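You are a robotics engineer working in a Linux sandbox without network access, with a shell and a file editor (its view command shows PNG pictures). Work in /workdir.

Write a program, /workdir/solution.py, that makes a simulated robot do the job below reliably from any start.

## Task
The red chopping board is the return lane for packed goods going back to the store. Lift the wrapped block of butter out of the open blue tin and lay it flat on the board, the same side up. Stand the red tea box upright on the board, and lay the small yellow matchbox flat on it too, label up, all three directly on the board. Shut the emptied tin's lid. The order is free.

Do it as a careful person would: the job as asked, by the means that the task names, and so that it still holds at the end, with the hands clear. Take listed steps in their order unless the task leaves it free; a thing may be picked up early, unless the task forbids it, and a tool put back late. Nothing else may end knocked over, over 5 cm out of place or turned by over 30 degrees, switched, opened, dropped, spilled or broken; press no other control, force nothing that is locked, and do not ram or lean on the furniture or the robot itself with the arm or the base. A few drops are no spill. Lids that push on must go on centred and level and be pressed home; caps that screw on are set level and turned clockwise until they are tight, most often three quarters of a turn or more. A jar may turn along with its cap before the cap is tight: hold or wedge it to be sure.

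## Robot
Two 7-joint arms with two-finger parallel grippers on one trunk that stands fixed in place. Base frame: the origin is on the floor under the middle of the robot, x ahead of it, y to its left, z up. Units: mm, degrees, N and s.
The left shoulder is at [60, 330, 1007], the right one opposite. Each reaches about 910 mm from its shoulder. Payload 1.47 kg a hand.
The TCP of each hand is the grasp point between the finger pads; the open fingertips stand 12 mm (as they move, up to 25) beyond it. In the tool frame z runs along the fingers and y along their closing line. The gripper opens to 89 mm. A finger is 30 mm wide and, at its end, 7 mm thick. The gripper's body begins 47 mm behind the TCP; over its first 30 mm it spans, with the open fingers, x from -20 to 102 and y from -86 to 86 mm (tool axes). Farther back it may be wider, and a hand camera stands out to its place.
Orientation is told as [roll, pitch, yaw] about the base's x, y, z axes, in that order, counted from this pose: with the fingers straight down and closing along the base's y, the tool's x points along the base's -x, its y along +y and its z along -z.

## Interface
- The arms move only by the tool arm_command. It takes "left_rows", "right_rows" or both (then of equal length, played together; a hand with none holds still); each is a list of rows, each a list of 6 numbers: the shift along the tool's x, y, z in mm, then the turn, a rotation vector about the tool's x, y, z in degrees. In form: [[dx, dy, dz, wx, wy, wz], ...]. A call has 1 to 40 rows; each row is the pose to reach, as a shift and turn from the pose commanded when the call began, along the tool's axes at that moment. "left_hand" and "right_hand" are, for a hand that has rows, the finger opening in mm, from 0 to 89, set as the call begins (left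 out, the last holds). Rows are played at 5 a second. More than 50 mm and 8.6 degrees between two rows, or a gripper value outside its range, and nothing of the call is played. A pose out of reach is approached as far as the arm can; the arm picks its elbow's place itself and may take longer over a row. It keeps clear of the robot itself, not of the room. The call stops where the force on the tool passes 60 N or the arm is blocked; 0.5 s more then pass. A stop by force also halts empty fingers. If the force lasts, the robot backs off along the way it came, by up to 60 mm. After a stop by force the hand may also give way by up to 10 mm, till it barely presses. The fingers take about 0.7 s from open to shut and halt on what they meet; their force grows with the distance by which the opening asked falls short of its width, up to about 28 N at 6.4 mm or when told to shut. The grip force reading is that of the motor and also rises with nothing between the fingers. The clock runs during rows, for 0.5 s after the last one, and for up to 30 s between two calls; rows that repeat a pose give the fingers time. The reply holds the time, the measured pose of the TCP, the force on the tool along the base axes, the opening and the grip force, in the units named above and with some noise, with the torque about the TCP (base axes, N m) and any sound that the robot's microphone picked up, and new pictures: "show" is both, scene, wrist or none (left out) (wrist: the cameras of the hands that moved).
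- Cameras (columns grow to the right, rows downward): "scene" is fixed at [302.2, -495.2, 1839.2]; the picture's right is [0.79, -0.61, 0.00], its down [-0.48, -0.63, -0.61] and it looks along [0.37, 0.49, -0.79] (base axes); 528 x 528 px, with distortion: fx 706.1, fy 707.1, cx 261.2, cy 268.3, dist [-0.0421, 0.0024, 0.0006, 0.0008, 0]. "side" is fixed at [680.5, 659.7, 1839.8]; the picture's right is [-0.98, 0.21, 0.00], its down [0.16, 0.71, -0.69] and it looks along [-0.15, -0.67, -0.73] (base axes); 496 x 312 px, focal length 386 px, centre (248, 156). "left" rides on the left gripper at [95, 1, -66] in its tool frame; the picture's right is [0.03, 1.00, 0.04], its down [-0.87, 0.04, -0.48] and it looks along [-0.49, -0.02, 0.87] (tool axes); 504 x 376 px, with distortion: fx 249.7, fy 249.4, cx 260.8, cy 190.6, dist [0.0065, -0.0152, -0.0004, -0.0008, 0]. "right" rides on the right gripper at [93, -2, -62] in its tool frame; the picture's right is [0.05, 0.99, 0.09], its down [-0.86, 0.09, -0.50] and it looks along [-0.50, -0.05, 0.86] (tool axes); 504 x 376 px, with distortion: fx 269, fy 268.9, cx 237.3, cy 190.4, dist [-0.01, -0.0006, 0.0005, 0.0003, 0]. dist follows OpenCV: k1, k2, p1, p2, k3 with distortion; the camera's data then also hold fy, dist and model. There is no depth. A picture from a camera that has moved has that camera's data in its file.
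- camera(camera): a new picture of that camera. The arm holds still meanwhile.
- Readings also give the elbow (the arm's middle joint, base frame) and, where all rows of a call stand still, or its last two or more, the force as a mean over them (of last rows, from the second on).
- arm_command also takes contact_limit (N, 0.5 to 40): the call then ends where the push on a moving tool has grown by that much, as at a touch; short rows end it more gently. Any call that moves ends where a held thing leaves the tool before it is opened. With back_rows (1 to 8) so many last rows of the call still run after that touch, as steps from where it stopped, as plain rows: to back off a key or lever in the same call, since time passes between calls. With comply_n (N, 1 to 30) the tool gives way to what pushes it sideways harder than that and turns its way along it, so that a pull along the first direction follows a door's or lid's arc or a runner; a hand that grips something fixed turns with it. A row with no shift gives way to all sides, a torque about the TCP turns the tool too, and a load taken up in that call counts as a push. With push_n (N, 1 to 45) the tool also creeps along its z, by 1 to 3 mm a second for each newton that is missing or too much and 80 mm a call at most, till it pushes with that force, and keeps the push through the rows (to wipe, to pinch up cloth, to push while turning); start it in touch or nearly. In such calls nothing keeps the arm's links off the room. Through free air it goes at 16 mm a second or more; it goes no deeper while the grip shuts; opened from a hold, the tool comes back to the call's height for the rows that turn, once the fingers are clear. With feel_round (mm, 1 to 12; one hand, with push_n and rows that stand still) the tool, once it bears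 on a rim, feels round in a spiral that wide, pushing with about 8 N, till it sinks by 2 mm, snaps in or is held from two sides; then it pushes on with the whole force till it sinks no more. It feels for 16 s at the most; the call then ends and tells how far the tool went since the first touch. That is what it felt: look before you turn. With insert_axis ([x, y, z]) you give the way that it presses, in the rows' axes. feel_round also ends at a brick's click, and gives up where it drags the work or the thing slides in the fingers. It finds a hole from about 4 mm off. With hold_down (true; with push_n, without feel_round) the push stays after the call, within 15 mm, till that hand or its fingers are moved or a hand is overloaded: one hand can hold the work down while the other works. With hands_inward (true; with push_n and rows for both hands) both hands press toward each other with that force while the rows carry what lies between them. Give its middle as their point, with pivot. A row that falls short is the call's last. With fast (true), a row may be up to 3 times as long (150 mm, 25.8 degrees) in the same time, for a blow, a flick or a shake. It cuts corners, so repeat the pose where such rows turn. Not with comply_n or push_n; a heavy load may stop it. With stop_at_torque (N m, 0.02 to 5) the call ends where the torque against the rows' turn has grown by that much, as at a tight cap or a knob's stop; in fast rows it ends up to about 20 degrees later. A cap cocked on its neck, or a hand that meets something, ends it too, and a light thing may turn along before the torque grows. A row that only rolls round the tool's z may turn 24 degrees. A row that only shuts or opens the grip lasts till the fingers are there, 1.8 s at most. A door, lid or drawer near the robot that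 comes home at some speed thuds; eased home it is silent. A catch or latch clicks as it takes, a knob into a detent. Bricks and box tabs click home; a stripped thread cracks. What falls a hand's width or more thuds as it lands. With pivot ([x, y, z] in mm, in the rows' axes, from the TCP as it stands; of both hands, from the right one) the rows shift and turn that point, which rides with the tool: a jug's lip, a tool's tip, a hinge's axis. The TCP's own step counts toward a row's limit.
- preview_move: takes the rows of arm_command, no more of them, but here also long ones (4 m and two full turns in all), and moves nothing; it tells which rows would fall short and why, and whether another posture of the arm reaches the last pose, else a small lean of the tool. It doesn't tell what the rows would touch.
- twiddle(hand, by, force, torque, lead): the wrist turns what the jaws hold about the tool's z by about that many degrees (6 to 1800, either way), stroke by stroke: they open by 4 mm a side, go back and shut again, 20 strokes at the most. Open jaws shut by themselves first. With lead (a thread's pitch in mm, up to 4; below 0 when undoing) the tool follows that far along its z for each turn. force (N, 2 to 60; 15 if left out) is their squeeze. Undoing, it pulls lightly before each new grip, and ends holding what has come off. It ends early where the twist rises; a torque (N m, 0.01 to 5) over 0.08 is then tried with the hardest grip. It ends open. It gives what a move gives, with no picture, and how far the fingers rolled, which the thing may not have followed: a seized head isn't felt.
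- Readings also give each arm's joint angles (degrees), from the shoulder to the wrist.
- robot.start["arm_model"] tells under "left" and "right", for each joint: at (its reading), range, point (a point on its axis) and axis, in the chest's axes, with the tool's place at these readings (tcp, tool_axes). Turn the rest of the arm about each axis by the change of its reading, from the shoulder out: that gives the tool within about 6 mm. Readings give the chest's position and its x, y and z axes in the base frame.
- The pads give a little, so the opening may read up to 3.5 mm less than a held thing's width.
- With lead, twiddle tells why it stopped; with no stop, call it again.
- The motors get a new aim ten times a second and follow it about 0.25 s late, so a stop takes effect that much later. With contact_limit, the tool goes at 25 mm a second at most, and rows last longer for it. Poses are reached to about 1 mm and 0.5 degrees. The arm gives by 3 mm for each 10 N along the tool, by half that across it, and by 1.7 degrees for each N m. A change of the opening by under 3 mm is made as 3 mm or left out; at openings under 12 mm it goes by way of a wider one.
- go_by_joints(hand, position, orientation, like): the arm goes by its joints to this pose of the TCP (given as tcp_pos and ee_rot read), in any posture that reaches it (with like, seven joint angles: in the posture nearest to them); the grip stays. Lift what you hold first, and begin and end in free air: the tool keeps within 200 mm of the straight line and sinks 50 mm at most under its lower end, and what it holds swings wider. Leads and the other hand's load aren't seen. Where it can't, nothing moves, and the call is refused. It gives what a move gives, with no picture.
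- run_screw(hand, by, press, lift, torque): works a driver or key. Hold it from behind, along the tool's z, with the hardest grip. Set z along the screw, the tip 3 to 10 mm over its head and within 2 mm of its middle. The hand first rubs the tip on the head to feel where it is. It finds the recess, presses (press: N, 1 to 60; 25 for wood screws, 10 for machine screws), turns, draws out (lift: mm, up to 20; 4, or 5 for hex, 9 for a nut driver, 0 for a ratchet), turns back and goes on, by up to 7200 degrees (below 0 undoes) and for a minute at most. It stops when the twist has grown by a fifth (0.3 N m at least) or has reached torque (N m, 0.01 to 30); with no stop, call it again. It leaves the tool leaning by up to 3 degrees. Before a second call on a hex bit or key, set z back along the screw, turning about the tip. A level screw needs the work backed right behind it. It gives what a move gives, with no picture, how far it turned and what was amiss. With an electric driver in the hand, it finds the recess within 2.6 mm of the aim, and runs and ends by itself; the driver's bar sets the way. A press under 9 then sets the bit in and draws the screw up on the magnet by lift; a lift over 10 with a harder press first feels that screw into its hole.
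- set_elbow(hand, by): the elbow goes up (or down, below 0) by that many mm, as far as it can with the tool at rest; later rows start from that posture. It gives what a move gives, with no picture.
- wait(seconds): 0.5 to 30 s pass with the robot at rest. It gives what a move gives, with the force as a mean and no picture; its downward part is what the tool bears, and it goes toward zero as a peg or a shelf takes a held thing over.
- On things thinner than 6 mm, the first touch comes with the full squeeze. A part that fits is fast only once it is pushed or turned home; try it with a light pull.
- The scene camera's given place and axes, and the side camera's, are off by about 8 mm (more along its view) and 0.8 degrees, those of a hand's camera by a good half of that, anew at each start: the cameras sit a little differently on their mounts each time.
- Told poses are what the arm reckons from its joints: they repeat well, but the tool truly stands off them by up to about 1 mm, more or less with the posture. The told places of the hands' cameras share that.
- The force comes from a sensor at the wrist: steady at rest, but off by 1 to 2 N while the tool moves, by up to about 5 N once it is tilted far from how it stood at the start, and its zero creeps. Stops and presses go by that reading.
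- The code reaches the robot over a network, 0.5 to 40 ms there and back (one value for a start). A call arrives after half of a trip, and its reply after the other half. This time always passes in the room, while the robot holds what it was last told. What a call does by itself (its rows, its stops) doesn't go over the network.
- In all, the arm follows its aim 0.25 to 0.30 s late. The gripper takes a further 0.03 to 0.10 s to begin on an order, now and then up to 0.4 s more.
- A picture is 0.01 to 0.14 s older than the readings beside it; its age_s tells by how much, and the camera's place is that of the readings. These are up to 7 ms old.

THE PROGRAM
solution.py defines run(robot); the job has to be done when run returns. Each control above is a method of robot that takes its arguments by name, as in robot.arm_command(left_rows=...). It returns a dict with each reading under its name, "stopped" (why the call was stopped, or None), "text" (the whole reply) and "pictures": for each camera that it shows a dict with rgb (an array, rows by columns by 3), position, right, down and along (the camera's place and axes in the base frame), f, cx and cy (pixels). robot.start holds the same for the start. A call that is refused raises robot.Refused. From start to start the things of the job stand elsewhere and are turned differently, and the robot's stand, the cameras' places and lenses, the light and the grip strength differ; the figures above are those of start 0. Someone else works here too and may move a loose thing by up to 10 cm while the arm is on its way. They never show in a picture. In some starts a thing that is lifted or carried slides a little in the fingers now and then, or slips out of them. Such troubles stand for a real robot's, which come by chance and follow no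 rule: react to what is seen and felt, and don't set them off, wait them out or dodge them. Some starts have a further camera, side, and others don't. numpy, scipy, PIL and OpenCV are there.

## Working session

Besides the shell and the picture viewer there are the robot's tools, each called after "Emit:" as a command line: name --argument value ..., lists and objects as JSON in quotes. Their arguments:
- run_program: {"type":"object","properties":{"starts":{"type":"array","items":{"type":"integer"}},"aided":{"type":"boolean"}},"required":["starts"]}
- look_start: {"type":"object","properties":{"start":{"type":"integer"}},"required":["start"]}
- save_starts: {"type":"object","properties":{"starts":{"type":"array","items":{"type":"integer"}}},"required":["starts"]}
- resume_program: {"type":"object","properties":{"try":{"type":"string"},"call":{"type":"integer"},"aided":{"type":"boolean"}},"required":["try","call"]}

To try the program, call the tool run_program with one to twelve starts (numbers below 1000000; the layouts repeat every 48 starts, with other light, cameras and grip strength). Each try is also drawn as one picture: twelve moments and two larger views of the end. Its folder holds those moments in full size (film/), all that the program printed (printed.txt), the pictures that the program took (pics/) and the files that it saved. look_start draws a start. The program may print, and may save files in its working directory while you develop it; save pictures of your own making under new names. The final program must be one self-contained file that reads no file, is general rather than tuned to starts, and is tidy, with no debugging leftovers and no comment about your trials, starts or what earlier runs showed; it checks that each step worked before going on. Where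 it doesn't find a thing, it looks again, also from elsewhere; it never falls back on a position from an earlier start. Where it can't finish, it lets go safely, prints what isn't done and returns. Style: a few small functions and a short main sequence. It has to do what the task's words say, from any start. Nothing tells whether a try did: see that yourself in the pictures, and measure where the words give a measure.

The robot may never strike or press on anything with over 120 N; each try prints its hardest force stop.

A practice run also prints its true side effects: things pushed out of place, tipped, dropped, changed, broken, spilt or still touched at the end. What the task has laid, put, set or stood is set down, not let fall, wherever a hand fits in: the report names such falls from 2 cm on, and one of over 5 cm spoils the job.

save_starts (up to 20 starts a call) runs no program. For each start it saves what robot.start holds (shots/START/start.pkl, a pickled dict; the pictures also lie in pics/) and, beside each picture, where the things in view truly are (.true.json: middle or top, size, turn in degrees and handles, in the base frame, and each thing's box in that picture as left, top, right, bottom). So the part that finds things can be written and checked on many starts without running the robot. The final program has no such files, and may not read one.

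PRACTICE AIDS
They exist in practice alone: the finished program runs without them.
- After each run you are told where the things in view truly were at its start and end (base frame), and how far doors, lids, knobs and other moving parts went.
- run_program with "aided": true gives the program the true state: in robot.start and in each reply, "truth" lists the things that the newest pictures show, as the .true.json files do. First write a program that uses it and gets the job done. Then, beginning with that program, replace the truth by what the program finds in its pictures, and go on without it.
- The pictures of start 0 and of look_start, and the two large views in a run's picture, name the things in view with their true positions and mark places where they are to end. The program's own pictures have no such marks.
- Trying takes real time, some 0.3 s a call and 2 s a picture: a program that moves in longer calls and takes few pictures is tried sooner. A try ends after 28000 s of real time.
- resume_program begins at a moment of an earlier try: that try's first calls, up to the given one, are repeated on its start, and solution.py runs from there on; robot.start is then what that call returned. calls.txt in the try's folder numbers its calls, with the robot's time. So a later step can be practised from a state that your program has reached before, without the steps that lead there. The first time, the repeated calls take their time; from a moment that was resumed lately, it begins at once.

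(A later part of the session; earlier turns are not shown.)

```bash
cd /workdir; cat src/c_arm* src/b_world* src/g_main*
```

```text
# ---------------------------------------------------------------- arms

def steps(way, speed=35):
    """One pose for each row along the waypoints. Going down is slow, to keep any knock soft."""
    poses = []
    for a, b in zip(way, way[1:]):
        count = max(np.linalg.norm((b - a)[:3]) / speed, (a[2] - b[2]) / 9, abs(b - a)[3:].sum() / 7)
        poses.extend(np.linspace(a, b, int(count) + 2)[1:])
    return np.array(poses)


class Arm:
    def __init__(self, world, name):
        self.world, self.robot, self.name = world, world.robot, name
        self.side = 1 if name == "left" else -1
        self.shoulder = np.array([60, 330 * self.side, 1007])
        self.opening = OPEN
        self.load = None  # points on the held thing, in tool axes
        self.finger_views, self.camera_shift = [], np.zeros(3)

    def read(self, key):
        return np.array(self.world.readings[f"{self.name}_{key}"])

    @property
    def pose(self):
        """The measured pose, its heading counted the way the last joint is wound."""
        pose = np.r_[self.read("tcp_pos"), self.read("ee_rot") + [0, 0, 180]]
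        wound = bearing(self.wrist(pose)) + self.side * self.read("joint angles")[6]
        pose[5] = wound + wrap(pose[5] - wound)
        return pose

    def wrist(self, poses):
        return backed(poses, 247)[..., :3] - self.shoulder

    def unwound(self, ways):
        """The same ways with headings that begin within the range of the last joint."""
        first = ways[..., :1, :]
        twist = first[..., 5] - bearing(self.wrist(first))
        return ways + (wrap(twist) - twist)[..., None] * np.eye(6)[5]

    def slack(self, poses):
        """How far (mm or degrees) the poses lie within the arm's limits."""
        wrist = self.wrist(poses)
        along = (wrist * tool_axes(poses)[..., 2]).sum(-1)
        across = np.sqrt((wrist ** 2).sum(-1) - along ** 2) - 76
        return np.min([642 - np.hypot(along, across), np.hypot(wrist[..., 0], wrist[..., 1]) - 150,
                       wrist[..., 0] - 30, 178 - abs(poses[..., 5] - bearing(wrist))], axis=0)

    def clear_ways(self, ways, opening, obstacles, margin, cost=0):
        """Yields cost, index and poses of the ways that are in reach and clear, the cheapest first."""
        ways = self.unwound(ways)
        slack = self.slack(ways).min(1)
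        cost = cost - np.minimum(slack, 30)
        order = np.flatnonzero(slack > 0)[np.argsort(cost[slack > 0])]
        for batch in np.array_split(order, len(order) // 100 + 1):
            for index in batch[is_clear(ways[batch], hand_shape(opening), obstacles, margin)]:
                if is_clear(steps(ways[index], 10)[None], hand_shape(opening), obstacles, margin):
                    yield cost[index], index, ways[index]

    def best_way(self, *arguments):
        for found in self.clear_ways(*arguments):
            return found
        raise Trouble(f"the {self.name} hand has no room or reach")

    def command(self, poses, **options):
        here = self.pose
        axes = tool_axes(here)
        turns = Rotation.from_matrix(axes.T @ tool_axes(poses)).as_rotvec(degrees=True)
        options[f"{self.name}_rows"] = np.c_[(poses[:, :3] - here[:3]) @ axes, turns].tolist()
        self.world.readings = self.robot.arm_command(**options)
        self.world.clicked |= "click" in str(self.world.readings.get("heard"))
        return self.world.readings["stopped"]

    def move(self, *way, speed=35):
        """Goes through the waypoints, and raises Trouble if the hand does not get there."""
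        poses = steps([self.pose, *way], speed)
        for first in range(0, len(poses), 24):
            part = poses[first:first + 24]
            stopped = self.command(part)
            miss = self.pose - part[-1]
            if stopped or np.linalg.norm(miss[:3]) > 10 or abs(wrap(miss[3:])).max() > 5:
                raise Trouble(stopped or f"the {self.name} hand did not reach its pose")

    def feel(self, goal, limit=3):
        """Goes straight to the goal but stops at a touch. Returns the distance that was left."""
        for _ in range(6):
            here = self.pose
            poses = steps([here, goal], 5)
            stopped = self.command(poses[:40], contact_limit=limit)
            if np.linalg.norm((self.pose - here)[:3]) < 1.5 if stopped else len(poses) <= 40:
                break
        return np.linalg.norm((self.pose - goal)[:3])

    def grip(self, opening):
        if opening != self.opening:
            self.opening = opening
            self.command(np.array([self.pose] * 5), **{f"{self.name}_hand": opening})

    def grip_force(self):
        """The force of the grip once it has settled."""
        forces = [self.read("gripper_force")]
        while len(forces) < 3 or np.ptp(forces[-3:]) > 2 and len(forces) < 9:
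            self.world.readings = self.robot.wait(seconds=0.7)
            forces.append(self.read("gripper_force"))
        return np.mean(forces[-3:])

    def holds(self):
        return self.load is not None and self.grip_force() > 0.4

    def raise_elbow(self):
        """Keeps the forearm off the counter."""
        lack = self.shoulder[2] + 250 - self.read("elbow")[2]
        if lack > 75:
            with suppress(self.robot.Refused):
                self.world.readings = self.robot.set_elbow(hand=self.name, by=float(lack))

    def rise(self, height):
        self.move(shifted(self.pose, UP * height), speed=15)

    def retreat(self, length):
        """Goes straight up or back along the fingers, whichever leaves more room."""
        ways = np.linspace(self.pose, [shifted(self.pose, UP * length), backed(self.pose, length)], 8, axis=1)
        space = clearance(ways, hand_shape(self.opening), self.world.obstacles()).clip(max=10)
        self.move(ways[space.sum(1).argmax(), -1], speed=15)

    def travel(self, goal, obstacles, opening=None):
        """Goes to the goal by the shortest of many ways that is in reach and clear of the obstacles."""
        start, goal = ends = np.r_[[self.pose], self.unwound(goal[None])]
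        shape = hand_shape(self.opening)
        shape = shape if self.load is None else np.r_[shape, self.load]
        obstacles = obstacles + [arm.body() for arm in self.world.arms if arm is not self]
        margins = np.minimum((20, 8), clearance(ends, shape, obstacles).min() - 1)
        slack = min(0, self.slack(ends).min() - 1)
        detour = rng.uniform(0, 0.5, (600, 2, 1)) * (ends[::-1] - ends)
        detour[..., :3] += rng.uniform([-220, -180, 0], [60, 180, 260], (600, 2, 3))
        detour[::2, :, 2] = 0
        vias = ends + np.linspace(0, 1, 600)[:, None, None] * detour
        if np.hypot(*self.wrist(steps(ends, 15)).T[:2]).min() < 150:  # the wrist has to pass round the shoulder
            vias[::2, :, 0] += (175 - self.wrist(vias[::2])[..., 0]).clip(0)
        floor = self.world.counter + 190 * (self.load is None and np.linalg.norm((goal - start)[:2]) > 120)
        vias[::3, :, 2] = np.maximum(vias[::3, :, 2], floor)
        ways = np.array([[start, *pair, goal] for pair in vias])
        lengths = np.linalg.norm(np.diff(ways[..., :3], axis=1) * [1, 1, 4], axis=2).sum(1)
        for margin, way in product(margins, ways[np.lexsort((lengths, vias[..., 2].min(1) < floor))]):
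            poses = steps(way, 15)
            if self.slack(poses).min() > slack and is_clear(poses[None], shape, obstacles, margin):
                self.move(*way[1:], speed=35 if self.load is None else 20)
                self.raise_elbow()
                return self.grip(self.opening if opening is None else opening)
        raise Trouble(f"no clear way for the {self.name} hand")

    def park(self):
        goal = np.array([430, 350 * self.side, 1240, 0, 45, -15 * self.side])
        if np.linalg.norm(self.pose - goal) > 10:
            self.travel(goal, self.world.obstacles(), OPEN)

    def take_over(self):
        """Sends the other hand out of the way."""
        for arm in self.world.arms:
            if arm is not self:
                arm.park()

    def body(self):
        """A box round the hand, for the other arm to keep clear of."""
        pose = self.pose
        return Box(pose[:3] + tool_axes(pose) @ [25, 0, -135], pose[5], (170, 180, 330), -pose[4])

    def look(self):
        picture = self.world.picture(self.name)
        if self.opening == OPEN and len(self.finger_views) < 5:
            self.finger_views.append((View(picture), self.pose))
            self.camera_shift = camera_shift(self.finger_views)
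        return View(picture, self)

    def spot(self, name, strictness=0):
        """Finds a thing with the hand's camera. Returns how far it is from where it was expected."""
        return self.world.locate(name, [self.look()], strictness)


def best_arm(world, ways, obstacles, margin, cost):
    """The arm that has the cheapest clear way with open fingers, and that way. The other arm makes room."""
    options = [(price, arm, way) for arm in world.arms
               for price, _, way in islice(arm.clear_ways(ways, OPEN, obstacles, margin, cost), 1)]
    if not options:
        raise Trouble("no hand has room or reach")
    _, arm, way = min(options, key=lambda option: option[0] + np.linalg.norm(option[1].wrist(option[2][0])) / 20)
    arm.take_over()
    return arm, way


# ---------------------------------------------------------------- what is known of the room

class World:
    def __init__(self, robot):
        self.robot, self.readings = robot, robot.start
        self.arms = [Arm(self, "left"), Arm(self, "right")]
        self.counter = 900  # the usual height of a kitchen counter, until it has been touched
        self.things = {"counter": Box((self.counter - 500) * UP, 0, (4000, 4000, 1000))}
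        self.tin_home = None  # where the tin stood before it was touched
        self.lid_limit = 105  # how far the lid may be open
        self.clicked = False  # whether the lid's catch has been heard
        self.butter_lifted = False
        self.set_down = set()  # the goods that a hand has set down where they are
        self.lost = dict.fromkeys(GOODS, 0)  # how often they were taken but not set down
        self.doubted = None  # a thing that did not show between the fingers
        self.views = []

    def obstacles(self, *without):
        return [box for name, box in self.things.items() if name not in without]

    def picture(self, camera):
        return self.robot.camera(camera=camera)["pictures"][camera]

    def locate(self, name, views, strictness=0):
        """Finds a thing in the views. Returns how far it is from where it was expected."""
        place, score = consensus(self, views, name)
        if score < SURE[name] + strictness:
            raise Trouble(f"the {name} is not to be seen")
        box = resting(self, name, place)
        expected = self.things.get(name, box)
        self.things[name] = replace(box, yaw=expected.yaw + wrap(box.yaw - expected.yaw, 180))
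        if name == "tin":
            self.things["lid"] = lid_box(box, place[3].clip(0, self.lid_limit))
        return self.things[name].offset(expected)

    def look_over(self, place, pitch):
        """Adds a view of a place (x, y, yaw) and its surroundings, from a little elsewhere each time."""
        back, turn = rng.uniform((0, -35), (380, 35), (150, 2)).T
        heading = turn + (self.things["board"].yaw if "board" in self.things else place[2])
        position = np.r_[place[:2], self.counter + 370] - back[:, None] * direction(heading)
        ways = from_above(make_pose(position, 0, pitch + back / 10, heading), 1)
        arm, way = best_arm(self, ways, self.obstacles(), 40, abs(back - 330) / 5 + abs(turn) / 3)
        arm.travel(way[0], self.obstacles(), OPEN)
        self.views.append(arm.look())

    def search(self, name):
        """Looks by turns where the views so far suggest a thing and elsewhere, until it is found."""
        pitch = 27 if name == "tin" else 15  # the open lid stands high
        for angle in (0, -30, 30, -60, 60):
            with suppress(Trouble):
                self.look_over(consensus(self, self.views, name)[0], pitch)
                return self.locate(name, self.views)
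            with suppress(Trouble):
                self.look_over(np.r_[600 * direction(angle)[:2], angle], pitch)
        return self.locate(name, self.views)

    def survey(self):
        self.views = [View(self.picture(camera)) for camera in self.robot.start["pictures"]]
        for name in ("tin", "board", "tea box", "matchbox"):
            self.search(name)
        self.locate_all()

    def locate_all(self):
        for name in ("tin", "board", "tea box", "matchbox"):
            self.locate(name, self.views)
        tin, board = self.things["tin"], self.things["board"]
        if cup := find_cup(self, self.views):
            self.things["cup"] = cup
        try:
            self.locate("butter", self.views)
        except Trouble:  # the walls of the tin may hide it; it is looked for there before it is taken
            if self.things["lid"].pitch < 45:
                raise
            self.things["butter"] = resting(self, "butter", np.r_[tin.centre[:2], tin.yaw])
        foot = np.r_[(self.tin_home or tin).centre[:2], self.counter]  # the shelf begins about over the tin
        yaw = board.yaw + np.clip(wrap(bearing(board.point(-50, 0) - foot) - 90 - board.yaw, 180), -12, 12)
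        self.things.setdefault("shelf", Box(foot + 300 * direction(yaw) + (SHELF + 300) * UP, yaw, (600, 2000, 600)))
        self.things["counter"].centre[2] = self.counter - 500


# ---------------------------------------------------------------- the job

def touch_board(world):
    """Finds the height of the counter by touching the board."""
    board = world.things["board"]
    y, turn = grid(range(-120, 121, 20), range(-60, 61, 20))
    ways = from_above(tips_at(board.point(-65, y, 6), 0, 35, board.yaw + turn, OPEN), 70)
    arm, way = best_arm(world, ways, world.obstacles("board", "counter"), 35, abs(y) / 20 + abs(turn) / 5)
    arm.travel(way[0], world.obstacles(), OPEN)
    if not 1 < arm.feel(shifted(way[1], -25 * UP), limit=4) < 55:
        raise Trouble("the hand did not find the top of the board")
    lowest = (arm.pose[2] + hand_shape(OPEN) @ tool_axes(arm.pose)[2]).min()
    world.counter = lowest - board.size[2]
    arm.rise(70)
    world.locate_all()


def find_things(world):
    """Looks round afresh, without trusting any earlier look."""
    world.things = {"counter": world.things["counter"]}
    world.survey()
    touch_board(world)


def clear_hands(world):
    """Sets down whatever is held, lets go and parks both hands."""
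    for arm in world.arms:
        with suppress(Trouble, world.robot.Refused):
            if arm.holds():
                arm.feel(shifted(arm.pose, (world.counter + 25 - arm.pose[2]) * UP))
            if arm.load is not None or arm.read("gripper_force") > 5 and arm.read("grip_width") > 1:
                arm.grip(min(OPEN, int(arm.read("grip_width")) + 16))
            arm.load = None
            lack = world.counter + 165 - arm.pose[2]
            if lack > 5 or clearance(arm.pose, hand_shape(arm.opening), world.obstacles()) < 15:
                arm.retreat(np.clip(lack, 50, 100))
        with suppress(Trouble, world.robot.Refused):
            arm.park()


def attempt(world, step, *arguments):
    """Does a step; after trouble it clears the hands, looks round and tries again."""
    for _ in range(6):
        try:
            step(world, *arguments)
            return True
        except (Trouble, world.robot.Refused) as trouble:
            print(f"{step.__name__}: {trouble}")
            clear_hands(world)
            with suppress(Trouble):
                world.survey()
    return False


def carrying_order(world):
    """The tall tea box goes first, unless it would then stand nearer to the matchbox than it does now."""
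    board, tea_box, matchbox = (world.things[name] for name in ("board", "tea box", "matchbox"))
    later = board.point(-40, lane(world, "tea box"))
    now, then = np.linalg.norm(([tea_box.centre, later] - matchbox.centre)[:, :2], axis=1)
    return ["matchbox", "tea box", "butter"] if then < min(now, 200) else ["tea box", "matchbox", "butter"]


def left_undone(world):
    undone = [f"the {name} is not on the board" for name in GOODS if not on_board(world, name)]
    if world.lid_limit:
        undone.append("the lid is not shut")
    if world.tin_home and np.linalg.norm(world.things["tin"].centre - world.tin_home.centre) > 40:
        undone.append("the tin is not back in its place")
    return undone


def run(robot):
    world = World(robot)
    if not attempt(world, find_things):
        print("Nothing is done: the things were not found.")
        return
    for _ in range(2):
        for name in carrying_order(world):
            attempt(world, bring_to_board, name)
        if world.lid_limit and not butter_in_tin(world):
            attempt(world, shut_lid)
        attempt(world, push_tin_back)
        clear_hands(world)
        attempt(world, World.survey)
        clear_hands(world)
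        if not left_undone(world):
            print("Done.")
            return
    print("Not done:", "; ".join(left_undone(world)))
```

```bash
cd /workdir; cat src/d_carry* src/f_butter*
```

```text
# ---------------------------------------------------------------- carrying

def span(box, heading):
    """The width of a box between the fingers of a hand with that heading."""
    return box.size[int(abs(wrap(heading - box.yaw, 180)) < 45)]


def loose(box, heading):
    """An opening that passes round the box."""
    return min(span(box, heading) + 22, OPEN)


def lane(world, name):
    """Where along the board a thing belongs."""
    return -GOODS[name] * np.sign(world.things["board"].local(world.things["tin"].centre)[1])


def free_spots(world, name, halt_cost):
    """Places for a thing and their costs: on the board, or before it as a halt on the way there."""
    board, size = world.things["board"], SIZES[name]
    x, y, turn = grid(range(-190, 51, 15), range(-240, 241, 15), range(0, 360, 15))
    spots = Box(board.point(x, y, (size[2] - board.size[2]) / 2), board.yaw + turn, size)
    margin = inset(spots, board)
    on_board = margin > 18
    beside = (x < -80) & (room(spots, [board]) > 15)
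    spots.centre[on_board, 2] += board.size[2]
    space = room(spots, world.obstacles(name, "counter", "board"))
    astray = abs(y - lane(world, name))
    astray += on_board * (astray - 20).clip(0)  # it would take up the room of the next thing
    remote = 2 * (x - 20).clip(0) + 0.3 * (abs(y) - 150).clip(0)
    cost = remote + np.where(on_board, astray + 0.2 * abs(x + 40) + (30 - margin).clip(0), halt_cost + 0.1 * astray)
    usable = (on_board | beside) & (space > 25)
    return spots.pick(usable), (cost - 0.5 * np.minimum(space, 90))[usable]


def set_down_way(world, arm, name, hold, spots, costs):
    """Cost, place and way for setting down the thing, when it is held at that pose."""
    poses = carried(hold, world.things[name], spots)
    aslant = abs(np.sin(np.radians(poses[:, 5] - bearing(spots.centre - arm.shoulder))))
    descent = world.counter + LIFTS[name] + SIZES[name][2] - spots.top
    ways = np.stack([shifted(poses, UP * descent[:, None]), poses, backed(poses, 75)], 1)
    opening, obstacles = loose(world.things[name], hold[5]), world.obstacles(name, "counter", "board")
    cost, index, way = arm.best_way(ways, opening, obstacles, 11, costs + 15 * aslant)
    return cost, spots.pick(index), way


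def grasps(world, name, along, margin):
    """Yields cost, arm and way for taking a thing, that share of its length off its middle."""
    box, obstacles = world.things[name], world.obstacles(name, "counter", "board")
    pitch = np.array([0, 15, 30, 45])
    half, (cos, sin, _) = box.size[2] / 2, direction(pitch).T
    height = np.maximum(half - 42 * cos + 15.5 * sin, (3 if name == "matchbox" else 14) + 15.5 * sin - half)
    for arm, heading in product(world.arms, box.yaw + np.arange(0, 360, 90 if name == "matchbox" else 180)):
        tips = box.point(0, 0, height) + (10 * sin[:, None] + along * span(box, heading + 90)) * direction(heading)
        holds = tips_at(tips, 0, pitch, heading, span(box, heading))
        ways = np.stack([backed(holds, 72 + half / 2), holds, shifted(holds, UP * LIFTS[name])], 1)
        space = clearance(holds, hand_shape(OPEN), obstacles).clip(max=12)
        costs = abs(pitch - 20) / 2 + 3 * span(box, heading) - 8 * space
        for cost, _, way in arm.clear_ways(ways, loose(box, heading), obstacles, margin, costs):
            yield cost, arm, way


def choose_grasp(world, name, halt_cost):
    """The arm and the way to take a thing that lead to the best place for it."""
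    spots, options = free_spots(world, name, halt_cost), []
    for margin, along in product((6, 2), (0, -0.2, 0.2, -0.35, 0.35)):
        for cost, arm, way in grasps(world, name, along, margin):
            with suppress(Trouble):
                options.append((cost + set_down_way(world, arm, name, way[1], *spots)[0], arm, way))
        if options:
            return min(options, key=lambda option: option[0])[1:]
    raise Trouble(f"no hand has room or reach to carry the {name}")


def close_on(world, arm, name):
    """Closes the fingers on a thing, which lines it up with them. If it is soft or was lost, they close tighter."""
    box, pose = world.things[name], arm.pose
    width = span(box, pose[5])
    for squeeze, enough in GRIPS[name]:
        arm.grip(width + squeeze)
        arm.grip(width - squeeze)
        if arm.grip_force() > enough * (1 + world.lost[name] / 3) or arm.read("grip_width") < width - GIVE:
            break
    axes = tool_axes(pose)
    centre = box.centre - axes[:, 1] * ((box.centre - pose[:3]) @ axes[:, 1])
    world.things[name] = Box(centre, box.yaw + wrap(pose[5] - box.yaw, 90), box.size)
    world.set_down.discard(name)
    world.lost[name] += 1
    arm.load = (world.things[name].grown(0, 0, 24).edge_points() - pose[:3]) @ axes  # it may sag in the fingers
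    if arm.read("grip_width") > width + 8 or not arm.holds():
        raise Trouble(f"the fingers did not close on the {name}")


def lift(world, arm, name, height):
    """Lifts the thing that lies between the fingers. Returns the pose of the hold."""
    hold = arm.pose
    close_on(world, arm, name)
    arm.rise(height)
    if not arm.holds():
        raise Trouble(f"the {name} did not come along")
    return hold


def check_between_fingers(world, arm, name):
    """Looks once more from close by. Little shows from there, so the same place is not doubted twice."""
    box, doubted = world.things[name], world.doubted
    world.doubted = box
    if not (doubted and doubted.offset(box) < 15) and arm.spot(name) > 15:
        raise Trouble(f"the {name} has been moved")
    world.doubted = None


def pick_up(world, name, halt_cost):
    """Takes a thing from the counter or the board. Returns the arm and the pose of its hold."""
    for _ in range(4):
        arm, way = choose_grasp(world, name, halt_cost)
        box = world.things[name]
        arm.take_over()
        arm.travel(way[0], world.obstacles(), OPEN)
        if arm.spot(name, strictness=0.2) < 25:
            way = carried(way, box, world.things[name])
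            arm.move(way[0])
            arm.grip(loose(world.things[name], way[0, 5]))
            if arm.feel(way[1]) > 4:
                raise Trouble(f"the fingers did not get round the {name}")
            check_between_fingers(world, arm, name)
            return arm, lift(world, arm, name, LIFTS[name])
    raise Trouble(f"the {name} does not stay in its place")


def put_down(world, arm, name, hold, halt_cost):
    """Sets the held thing down until it touches, lets go and looks where it stands."""
    _, spot, way = set_down_way(world, arm, name, hold, *free_spots(world, name, halt_cost))
    arm.travel(way[0], world.obstacles(name))
    if arm.feel(shifted(way[1], -20 * UP)) < 2:
        raise Trouble(f"the {name} did not touch down")
    arm.load = None
    arm.grip(loose(spot, way[1, 5]))
    world.things[name] = spot
    world.set_down.add(name)
    world.lost[name] -= 1
    arm.move(backed(arm.pose, 75), speed=15)
    arm.grip(OPEN)
    arm.spot(name)


def on_board(world, name):
    return name in world.set_down and inset(world.things[name], world.things["board"]) > 5


def bring_to_board(world, name):
    for halt_cost in (500 if name == "butter" else 70, 500, 500):  # soft butter is handled as little as possible
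        if not on_board(world, name):
            in_tin = name == "butter" and butter_in_tin(world)
            arm, hold = lift_butter(world) if in_tin else pick_up(world, name, halt_cost)
            put_down(world, arm, name, hold, halt_cost)
    if not on_board(world, name):
        raise Trouble(f"the {name} did not get onto the board")


# ---------------------------------------------------------------- the butter in the tin
# The hand fits round the butter only when it lies along a diagonal of the tin,
# so a fingertip first pushes it there. A place of the butter is (x, y, turn in radians) in the
# axes of the tin, and points in those axes are complex numbers.

BUTTER, INSIDE = np.divide(SIZES["butter"][:2], 2), np.divide(SIZES["tin"][:2], 2) - WALL
SHIFTS = np.arange(-66, 67)
DIPS = [(46, 6.8), (-46, 6.8), (0, 6.8), (0, 14)]  # finger and depth
TIP_FRICTION, WALL_FRICTION, GYRATION = 0.2, 0.4, 54


def butter_in_tin(world):
    return bool(abs(world.things["tin"].local(world.things["butter"].centre))[:2].max() < 70)


def round_butter(world):
    """The obstacles round the butter. The lid counts as thick, so that no part of the hand gets behind it."""
    lid = world.things["lid"]
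    return world.obstacles("butter") + [replace(lid, centre=lid.point(-6, 0, 46)).grown(12, 0, 96)]


def awkwardness(places):
    """Below 0.5 where the fingers get round the butter with ease."""
    askew = abs(wrap(np.degrees(places[..., 2]), 180)) - 38
    return np.hypot(np.hypot(places[..., 0], places[..., 1]) / 32, askew / 13)


def depths(places, points):
    """The points in the axes of the butter, and how deep they lie under its ends and its sides."""
    local = (points - (places[..., :1] + 1j * places[..., 1:2])) * np.exp(-1j * places[..., 2:])
    return local, BUTTER[0] - abs(local.real), BUTTER[1] - abs(local.imag)


def shove(lever, normal, depth, drag, friction):
    """How the butter gives way to a contact that reaches that deep into it and drags along it."""
    lever, depth, drag = lever / normal / GYRATION, depth.clip(0), (drag / normal).imag
    a, b = -lever.imag, lever.real
    rub = ((1 + a * a) * drag - a * b * depth) / np.maximum((1 + b * b) * depth - a * b * drag, 1e-6)
    rub = rub.clip(-friction, friction)
    push = depth / np.maximum(1 + a * (a + b * rub), 0.5)
    shift = push * (1 + 1j * rub) * normal
    return np.stack([shift.real, shift.imag, push * (a + b * rub) / GYRATION], -1)


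def slide(places, points, step):
    """Where the butter gets to after a small step of the fingertip's points, and how far it is jammed."""
    each, moved = np.arange(len(places)), np.zeros_like(places)
    for _ in range(3):
        now = places + moved
        local, end, side = depths(now, points)
        deepest, turn = (each, np.minimum(end, side).argmax(1)), np.exp(1j * now[:, 2])
        local, end, side = local[deepest], end[deepest], side[deepest]
        normal = -np.where(end < side, np.copysign(1, local.real), 1j * np.copysign(1, local.imag))
        contacts = [(local * turn, normal * turn, np.minimum(end, side), step, TIP_FRICTION)]
        for axis, unit in enumerate((1, 1j)):
            out = np.copysign(1, now[:, axis]) * unit
            corner = (np.copysign(BUTTER[0], (out / turn).real) + 1j * np.copysign(BUTTER[1], (out / turn).imag)) * turn
            contacts.append((corner, -out, abs(now[:, axis]) + (corner / out).real - INSIDE[axis], 0, WALL_FRICTION))
        for lever, normal, depth, drag, friction in contacts:
            slip = drag - moved[:, 0] - 1j * (moved[:, 1] + moved[:, 2] * lever)
            moved += shove(lever, normal, depth, slip, friction)
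    return places + moved, np.minimum(end, side)


def roll_out(places, tips, count=16):
    """The places along strokes, given by the fingertip's points at both ends, up to any jam."""
    step, found, free = (tips[:, 1] - tips[:, 0]) / count, [places], np.ones(len(places), bool)
    for number in range(1, count + 1):
        places, jam = slide(found[-1], tips[:, 0] + number * step, step[:, 0])
        free &= jam < 1.2
        found.append(np.where(free[:, None], places, found[-1]))
    return np.stack(found[1:], 1)


def dip(finger, depth, roll, heading):
    """Dips a finger below the butter's top in the middle of the tin. Returns the hand's pose, points round the
    dipped part, and which of the SHIFTS along x and along y keep the hand off the walls and the open lid.

    A finger is given as the opening with the sign of its side, or as 0 for both, shut.
    """
    pose, shape = make_pose(0 * UP, roll, 0, heading), hand_shape(abs(finger))
    points, own = shape @ tool_axes(pose).T, shape[:, 1] * finger >= 0
    lowest = points[own, 2].min()
    pose[:3] = np.r_[-points[own & (shape[:, 2] > 22), :2].mean(0), abs(roll) / 8 - depth - lowest]
    points += pose[:3]
    wet = points[own & (points[:, 2] < 0.8)] @ [1, 1j, 0]
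    corners = wet[(wet[:, None] * np.exp(-1j * np.radians(heading + np.arange(45, 360, 90)))).real.argmax(0)]
    outline = np.r_[corners, (corners + np.roll(corners, 1)) / 2]
    height = points[:, 2] - (SIZES["tin"][2] - FLOOR - SIZES["butter"][2])
    free = np.array([abs(abs(np.unique(points[height < 3, axis].round()) + SHIFTS[:, None]) - wall).min(1) > 4.6
                     for axis, wall in enumerate(INSIDE + WALL / 2)])
    free[0] &= SHIFTS + (points[:, 0] - 0.15 * height.clip(0, 130))[height > 0].max() < INSIDE[0] - 1
    return pose, outline, free


@lru_cache(None)
def strokes():
    """Many strokes that keep off the tin: the opening, and at both ends the pose and the dipped part's outline."""
    found = []
    for (finger, depth), heading in product(DIPS, range(0, 360, 10)):
        poses, outlines, free = map(np.array, zip(*(dip(finger, depth, roll, heading) for roll in range(-28, 29, 7))))
        rolls = rng.integers(len(poses), size=(6000, 2))
        rolls = rolls[free.any(2).all(1)[rolls].all(1)]
        wishes = rng.uniform(-1, 1, (len(rolls), 2, 2)) * [[66], [45]]
        spots = (abs(wishes.cumsum(1)[..., None] - SHIFTS) + 999 * ~free[rolls]).argmin(-1)
        roll, x, y = np.int32(np.linspace(*np.dstack([rolls, spots]).swapaxes(0, 1), 9).round()).T
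        shifts = SHIFTS[spots] @ [1, 1j]
        other = shifts[:, 0] + 1j * finger * np.exp(1j * np.radians(heading))  # an idle finger stays outside
        usable = (free[roll, 0, x] & free[roll, 1, y]).all(1) & (abs(abs(np.diff(shifts)[:, 0]) - 40) < 28)
        usable &= (finger == 0) | (abs(other.real) > INSIDE[0]) | (abs(other.imag) > INSIDE[1])
        found.append((np.full(usable.sum(), abs(finger)), (poses[rolls] + SHIFTS[spots] @ np.eye(6)[:2])[usable],
                      (outlines[rolls] + shifts[..., None])[usable]))
    return [np.concatenate(part) for part in zip(*found)]


def plan_push(place, tips):
    """The stroke, and the share of it, that begins the best series of up to four pushes."""
    places, costs, firsts, best = place[None], np.zeros(1), None, (np.inf, None)
    for _ in range(4):
        state, stroke = rng.integers((len(places), len(tips)), size=(200000, 2)).T
        gap = -np.minimum(*depths(places[state], tips[stroke, 0])[1:]).max(1)
        state, stroke = np.unique(np.c_[state, stroke][(gap > 3.5) & (gap < 18)], axis=0).T
        ends = roll_out(places[state], tips[stroke])
        push, step = np.nonzero(abs((ends - places[state, None]) / [4, 4, 0.07]).max(-1) > 1)
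        if len(push) == 0:
            break
        firsts = np.c_[stroke[push], (step + 1) / ends.shape[1]] if firsts is None else firsts[state[push]]
        places = ends[push, step]
        costs = costs[state[push]] + 0.2 + 0.08 * awkwardness(places)
        order = np.argsort(costs + awkwardness(places).clip(0.45), kind="stable")
        best = min(best, (costs[order[0]] + 2 * max(awkwardness(places[order[0]]), 0.45), tuple(firsts[order[0]])))
        if best[0] < costs.min() + 1.3:
            break
        distinct = order[np.sort(np.unique(np.round(places[order] / [5, 5, 0.1]), axis=0, return_index=True)[1])[:100]]
        places, costs, firsts = places[distinct], costs[distinct], firsts[distinct]
    if best[1] is None:
        raise Trouble("no finger gets down beside the butter")
    return int(best[1][0]), best[1][1]


def choose_push(world, arm, blocked):
    """The opening and the way for the next push. It does not begin near any of the blocked poses."""
    tin, butter = world.things["tin"], world.things["butter"]
    openings, ends, tips = strokes()
    ends = arm.unwound(carried(ends, Box((tin.centre[2] - butter.top) * UP, 0, tin.size), tin))
    usable = arm.slack(np.concatenate([ends, shifted(ends, 85 * UP)], 1)).min(1) > 3
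    for pose in blocked:
        usable &= (abs(ends[:, 0] - pose) > [4, 4, 4, 5, 5, 15]).any(1)
    for opening in np.unique(openings):
        shape, some = hand_shape(opening), usable & (openings == opening)
        usable[some] = is_clear(ends[some], shape[::20], world.obstacles("tin", "lid", "butter"), 15)
        usable[some] &= is_clear(ends[some, :1], shape[shape[:, 2] > 10], [butter.grown(4, 4, 0)], 0.5)
    index, share = plan_push(np.r_[tin.local(butter.centre)[:2], np.radians(butter.yaw - tin.yaw)], tips[usable])
    start, end = ends[usable][index]
    return int(openings[usable][index]), np.linspace(start, start + share * (end - start), 10)


def push_butter(world, arm, opening, way):
    """Dips a finger beside the butter and pushes it. Returns whether the finger got down."""
    arm.travel(shifted(way[0], UP * 85), world.obstacles(), opening)
    down = arm.feel(way[0]) < 3.5
    if down:
        way = shifted(way, (arm.pose[2] - way[0, 2] + 0.5) * bool(world.readings["stopped"]) * UP)
        arm.move(*way[1:], speed=4)
        arm.move(way[-2])
    arm.rise(85)
    return down


def butter_ways(world, arm, opening, margin):
    """Yields ways on which the fingers go down round the butter and swing it to the middle of the tin.

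    The knuckles stay near the middle all along, so at first the hand leans toward the butter.
    """
    tin, butter, obstacles = world.things["tin"], world.things["butter"], round_butter(world)
    along, depth, twist, x, y = grid(range(-9, 10, 3), (10, 12, 15, 19), (0, -2, 2), range(-6, 7, 3), range(-6, 7, 3))
    heading = tin.yaw + 180 + wrap(butter.yaw - tin.yaw, 180) + twist
    tips = butter.point(along, 0, butter.size[2] / 2 - depth)
    lean = (tips - tin.point(x, y)) @ [1, 1j, 0] / np.exp(1j * np.radians(heading))
    roll, pitch = np.degrees(-lean.imag / 75), np.degrees(lean.real / 75)
    swing = lean.imag[:, None] * direction(heading - 90)
    ways = from_above(tips_at(tips, roll, pitch, heading, opening), 105)
    held = Box(butter.centre + swing, heading, butter.size)
    fits = (inset(held, tin) > WALL - 2) & (depth > 4 + abs(lean.imag) * opening / 150)
    cost = abs(along) + abs(twist) + np.hypot(x, y) / 2 - depth / 2
    for _, index, way in arm.clear_ways(ways[fits], opening, obstacles + [butter], margin, cost[fits]):
        upright = tips_at((tips + swing)[fits][index], 0, *way[1, 4:], opening)
        if arm.slack(upright) > 0 and clearance(upright, hand_shape(opening), obstacles) > margin:
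            yield *way, upright


def reach_round_butter(world, arm):
    """Brings the fingers round the butter. Returns whether there was room for that."""
    for margin, opening in product((4.5, 3), (68, 64)):
        for above, round_it, upright in butter_ways(world, arm, opening, margin):
            arm.travel(above, world.obstacles(), opening)
            if arm.feel(round_it) > 4:
                raise Trouble("the hand met something on its way to the butter")
            arm.move(upright, speed=4)
            return True
    return False


def lift_butter(world):
    """Makes room round the butter and lifts it out of the tin. Returns the arm and the pose of its hold."""
    arm, opened, blocked = tin_arm(world), False, []
    for _ in range(25):
        tin = inspect_tin(world, arm)
        world.tin_home = world.tin_home or tin
        if tin.offset(place := work_place(world, arm)) > (45 if place is world.tin_home else 25):
            drag_tin(world, arm, place)
        elif not opened or world.things["lid"].pitch < 93:
            open_lid(world, arm)
            opened = True
        elif reach_round_butter(world, arm):
            world.butter_lifted = True
            return arm, lift(world, arm, "butter", tin.size[2] + 25)
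        else:
            opening, way = choose_push(world, arm, blocked)
            if not push_butter(world, arm, opening, way):
                blocked.append(way[0])
    raise Trouble("the fingers find no room round the butter")
```

```bash
cd /workdir; cat src/e_tin*; for s in 767075 57777 499002 279284; do echo == $s; cat runs/114_start$s/printed.txt; ls runs/114_start$s; wc -l runs/114_start$s/calls.txt; done
```

```text
# ---------------------------------------------------------------- the tin

def tin_arm(world):
    arm = min(world.arms, key=lambda arm: np.linalg.norm(world.things["tin"].centre - arm.shoulder))
    arm.take_over()
    return arm


def inspect_tin(world, arm):
    """Looks straight down at the tin, and updates it, its lid and what lies in it."""
    for _ in range(3):
        tin = world.things["tin"]
        back, turn = grid(range(0, 100, 10), range(-45, 46, 15))
        position = tin.centre + 140 * UP - (55 + back[:, None]) * direction(tin.yaw + turn)
        ways = from_above(make_pose(position, 0, 34 + back / 4, tin.yaw + turn), 1)
        way = arm.best_way(ways, OPEN, world.obstacles(), 15, back + 3 * abs(turn))[2]
        arm.travel(way[1], world.obstacles(), OPEN)
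        views, full = [arm.look()], butter_in_tin(world)
        if world.locate("tin", views) < 25:
            if full:
                world.locate("butter", views)
            return world.things["tin"]
    raise Trouble("the tin does not stay in its place")


def note_tin_at(world, goal):
    """Notes that the tin has been moved, with its lid and what lies in it."""
    tin = world.things["tin"]
    for name in ["lid", "tin"] + ["butter"] * butter_in_tin(world):
        box = world.things[name]
        world.things[name] = replace(box, centre=goal.point(*tin.local(box.centre)), yaw=box.yaw + goal.yaw - tin.yaw)


def work_place(world, arm):
    """The tin's own place, or one before it, that is clear of the shelf and in reach of an upright hand."""
    home, turn = world.tin_home, np.array([0, -15, 15, -30, 30])
    length = max(np.linalg.norm((home.centre - arm.shoulder)[:2]) - 605,
                 75 - world.things["shelf"].distance(home.centre + 600 * UP))
    places = replace(home, centre=home.centre - length * direction(home.yaw + turn), yaw=home.yaw + 0 * turn)
    space = room(places, world.obstacles("counter", "tin", "lid", "butter"))
    return home if length < 20 else places.pick(np.argmin(abs(turn) / 3 - 5 * np.minimum(space, 15)))


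def drag_tin(world, arm, goal):
    """Pinches a side wall and slides the tin to the goal."""
    tin = world.things["tin"]
    if room(goal, world.obstacles("counter", "tin", "lid", "butter")) < 0:
        raise Trouble("there is no room before the tin")
    side, x, pitch = grid((-1, 1), (-25, -10, 5), (25, 35, 45))
    pinch = make_pose(tin.point(x, side * (tin.size[1] - WALL) / 2, tin.size[2] / 2 - 3), 0, pitch, tin.yaw)
    there = clearance(carried(pinch, tin, goal), hand_shape(30), world.obstacles("tin", "lid", "butter"))
    cost = abs(x + 10) / 5 - np.minimum(there, 15)
    way = arm.best_way(from_above(pinch, 55), 30, world.obstacles(), 4, cost)[2]
    arm.travel(way[0], world.obstacles(), 30)
    if arm.feel(way[1]) > 4:
        raise Trouble("the hand did not get over the tin's wall")
    arm.grip(0)
    arm.move(carried(arm.pose, tin, goal), speed=8)
    note_tin_at(world, goal)
    arm.grip(30)
    arm.rise(55)


def leaning(tin, side, points, leans, opening):
    """Poses of a hand that leans over the tin with its fingertips round the points, but beside the lid's tab."""
    return tips_at(points + 35 * side * direction(tin.yaw + 90), leans * side, 0, tin.yaw + 90 * side, opening)


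def sweep_lid(world, arm, angles, radii, heights):
    """Leads the outer fingertip along the lid's arc."""
    tin, ways = world.things["tin"], []
    for side in (1, -1):
        poses = leaning(tin, side, lid_point(tin, *np.array([angles, radii, heights])), 35, 60)
        poses = shifted(poses, -30 * side * tool_axes(poses)[..., 1])
        ways.append([backed(poses[0], 50), *poses])
    turns = abs(wrap(np.array(ways)[:, 0, 5] - arm.pose[5]))
    way = arm.best_way(np.array(ways), 60, world.obstacles("tin", "lid", "butter"), 10, turns / 5)[2]
    arm.travel(way[0], world.obstacles(), 60)
    if arm.feel(way[1]) > 5:
        raise Trouble("the hand met the edge of the lid")
    arm.move(*way[2:], speed=8)
    world.things["lid"] = lid_box(tin, angles[-1])


def open_lid(world, arm):
    sweep_lid(world, arm, (min(world.things["lid"].pitch, 88), 103), (105, 105), (-25, -10))
    arm.move(backed(arm.pose, 50))


def fold_way(tin, angle, side, lean, halt, goal):
    """The hand takes the lid's edge between its fingers, tilts it to the halt, lines up with it and leads it on."""
    keys = np.array([(angle, lean), (halt, lean + angle - halt), (halt, 90 - halt), (55, 35)])
    angles, leans = (np.interp(np.arange(10) / 3, range(4), values) for values in keys.T)
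    cos, sin, _ = direction(angles + leans - 90).T
    poses = leaning(tin, side, lid_point(tin, angles, 132 - 16 / cos - 16 * cos, 16 * sin - 2), leans, 40)
    return [backed(poses[0], 60), *poses, carried(poses[-1], tin, goal)]


def fold_lid(world, arm):
    """Shuts the lid half way and slides the tin home by it. A mere push might slide the empty tin away."""
    tin, angle = world.things["tin"], world.things["lid"].pitch
    home = world.tin_home or tin
    almost_home = replace(home, centre=home.point(-10, 0))  # once shut, it can be pushed on but not pulled back
    options = list(product((1, -1), (20, 25, 30), np.minimum((65, 70, 75, 80), angle), (almost_home, tin)))
    costs = np.array([abs(lean - 25) + abs(halt - 70) + 99 * (goal is tin) for _, lean, halt, goal in options])
    ways = np.array([fold_way(tin, angle, *option) for option in options])
    _, index, way = arm.best_way(ways, 75, world.obstacles("tin", "lid", "butter"), 15, costs)
    _, lean, _, goal = options[index]
    arm.travel(way[0], world.obstacles(), 75)
    if arm.feel(way[1]) > 5:
        raise Trouble("the hand met the edge of the lid")
    cos, sin, _ = direction(abs(angle + lean - 90))
    arm.grip(round((32 * sin + 7) / cos) + 6)
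    for pose in way[2:8]:
        arm.command(steps([arm.pose, pose], 5))
    arm.grip(0)
    if not 1 < arm.read("grip_width") < 14:
        raise Trouble("the fingers did not close on the lid")
    arm.move(*way[8:], speed=8)
    world.things["lid"] = lid_box(tin, 55)
    note_tin_at(world, goal)
    arm.grip(60)


def lower_lid(world, arm):
    if world.things["lid"].pitch > 65:
        fold_lid(world, arm)
    angles = np.linspace(world.things["lid"].pitch, 0, 6)
    sweep_lid(world, arm, angles, 118 - angles / 12, 10 + angles / 5)
    arm.rise(60)


def press_lid(world, arm):
    """Presses the front of the lid with shut fingers, harder each time, until its catch clicks."""
    tin, pitch = world.things["tin"], np.arange(10, 50, 5)
    ways = from_above(tips_at(lid_point(tin, world.things["lid"].pitch, 108, 20), 0, pitch, tin.yaw, 0), 30)
    way = arm.best_way(ways, 0, world.obstacles("tin", "lid"), 20, pitch)[2]
    arm.travel(way[0], world.obstacles(), 0)
    goal = shifted(way[1], (tin.top - 30 - way[1, 2]) * UP)
    for force in (8, 16, 28, 40):
        if not world.clicked:
            arm.command(steps([arm.pose, way[1], goal], 5), contact_limit=force)
    arm.move(way[0], speed=15)


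def shut_lid(world):
    arm = tin_arm(world)
    for _ in range(6):
        tin, angle = inspect_tin(world, arm), world.things["lid"].pitch
        world.clicked &= angle < 20
        if world.clicked:
            world.lid_limit = 0
            return
        if angle < 20:
            press_lid(world, arm)
        elif angle > 65 and tin.offset(place := work_place(world, arm)) > 25:
            drag_tin(world, arm, place)
        else:
            lower_lid(world, arm)
    raise Trouble("the lid's catch has not clicked")


def push_tin_back(world):
    """Pushes the tin back to where it stood, with both fingers on its front."""
    arm = tin_arm(world)
    for _ in range(3):
        tin, home = inspect_tin(world, arm), world.tin_home
        if home is None or home.local(tin.centre)[0] > -25:
            return
        pitch = np.array([35, 25, 15])
        touch = tips_at(tin.point(-tin.size[0] / 2 - 13, 0, -10), 0, pitch, tin.yaw, OPEN)
        before = shifted(touch, -15 * direction(tin.yaw))
        ways = np.stack([shifted(before, 90 * UP), before, touch, carried(touch, tin, home)], 1)
        way = arm.best_way(ways, OPEN, world.obstacles("tin", "lid", "butter"), 5, -pitch)[2]
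        arm.travel(way[0], world.obstacles())
        if arm.feel(way[1]) > 5:
            raise Trouble("the hand met something before the tin")
        arm.move(*way[2:], speed=6)
        note_tin_at(world, home)
        arm.move(backed(arm.pose, 60))
    raise Trouble("the tin did not go back to its place")
== 767075
find_things: the hand did not find the top of the board
find_things: no hand has room or reach
find_things: no hand has room or reach
find_things: no hand has room or reach
find_things: no hand has room or reach
find_things: no hand has room or reach
Nothing is done: the things were not found.
calls.txt
film
film.png
pics
printed.txt
solution.py
198 runs/114_start767075/calls.txt
== 57777
bring_to_board: stopped in row 16 (right hand): the held thing left the tool; the commanded pose is now the measured one
bring_to_board: the butter is not to be seen
bring_to_board: the butter is not to be seen
bring_to_board: the butter is not to be seen
Done.
calls.txt
film
film.png
pics
printed.txt
solution.py
280 runs/114_start57777/calls.txt
== 499002
bring_to_board: stopped in row 17 (right hand): the held thing left the tool; the commanded pose is now the measured one
bring_to_board: the right hand did not reach its pose
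bring_to_board: the right hand did not reach its pose
bring_to_board: the right hand did not reach its pose
bring_to_board: the right hand did not reach its pose
bring_to_board: the right hand did not reach its pose
bring_to_board: the right hand did not reach its pose
bring_to_board: the right hand did not reach its pose
bring_to_board: the right hand did not reach its pose
bring_to_board: the right hand did not reach its pose
bring_to_board: the right hand did not reach its pose
bring_to_board: the right hand did not reach its pose
bring_to_board: the right hand did not reach its pose
Not done: the butter is not on the board; the lid is not shut
calls.txt
film
film.png
pics
printed.txt
solution.py
585 runs/114_start499002/calls.txt
== 279284
bring_to_board: the tea box is not to be seen
calls.txt
film
film.png
pics
printed.txt
solution.py
151 runs/114_start279284/calls.txt
```

```bash
cd /workdir; tail -60 runs/114_start279284/calls.txt | cut -c1-170; ls runs/114_start279284/pics | tail
```

```text
92 207.2 s arm_command
93 208.5 s arm_command
94 210.1 s arm_command
95 212.1 s arm_command
96 212.1 s camera
97 218.6 s arm_command
98 219.3 s arm_command
99 221.3 s arm_command
100 223.8 s arm_command
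101 225.6 s arm_command
102 226.7 s arm_command
103 232.1 s arm_command
104 232.8 s arm_command
105 234.8 s arm_command
106 234.8 s camera
107 244.3 s arm_command
108 246.7 s arm_command
109 248.8 s arm_command
110 253.0 s arm_command
111 255.3 s arm_command
112 256.1 s arm_command
113 257.8 s arm_command
114 263.6 s arm_command
115 266.1 s arm_command
116 268.3 s arm_command
117 268.3 s camera
118 274.3 s arm_command
119 275.5 s arm_command
120 277.2 s arm_command
121 282.2 s arm_command
122 283.1 s arm_command
123 284.9 s arm_command
124 286.6 s arm_command
125 287.9 s wait
126 289.1 s wait
127 290.3 s wait
128 291.5 s wait
129 293.8 s arm_command
130 295.0 s wait
131 296.2 s wait
132 300.9 s arm_command
133 303.2 s arm_command
134 304.3 s arm_command
135 305.3 s arm_command
136 306.5 s arm_command
137 307.6 s arm_command
138 308.6 s arm_command
139 310.3 s arm_command
140 311.9 s arm_command
141 313.6 s arm_command
142 313.6 s camera
143 318.1 s arm_command
144 319.8 s set_elbow
145 325.1 s arm_command
146 326.3 s arm_command
147 326.3 s camera
148 327.5 s arm_command
149 329.3 s arm_command
150 333.2 s arm_command
151 333.2 s camera
130_right.json
130_right.png
143_right.json
143_right.png
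171_right.json
171_right.png
177_left.json
177_left.png
181_left.json
181_left.png
```

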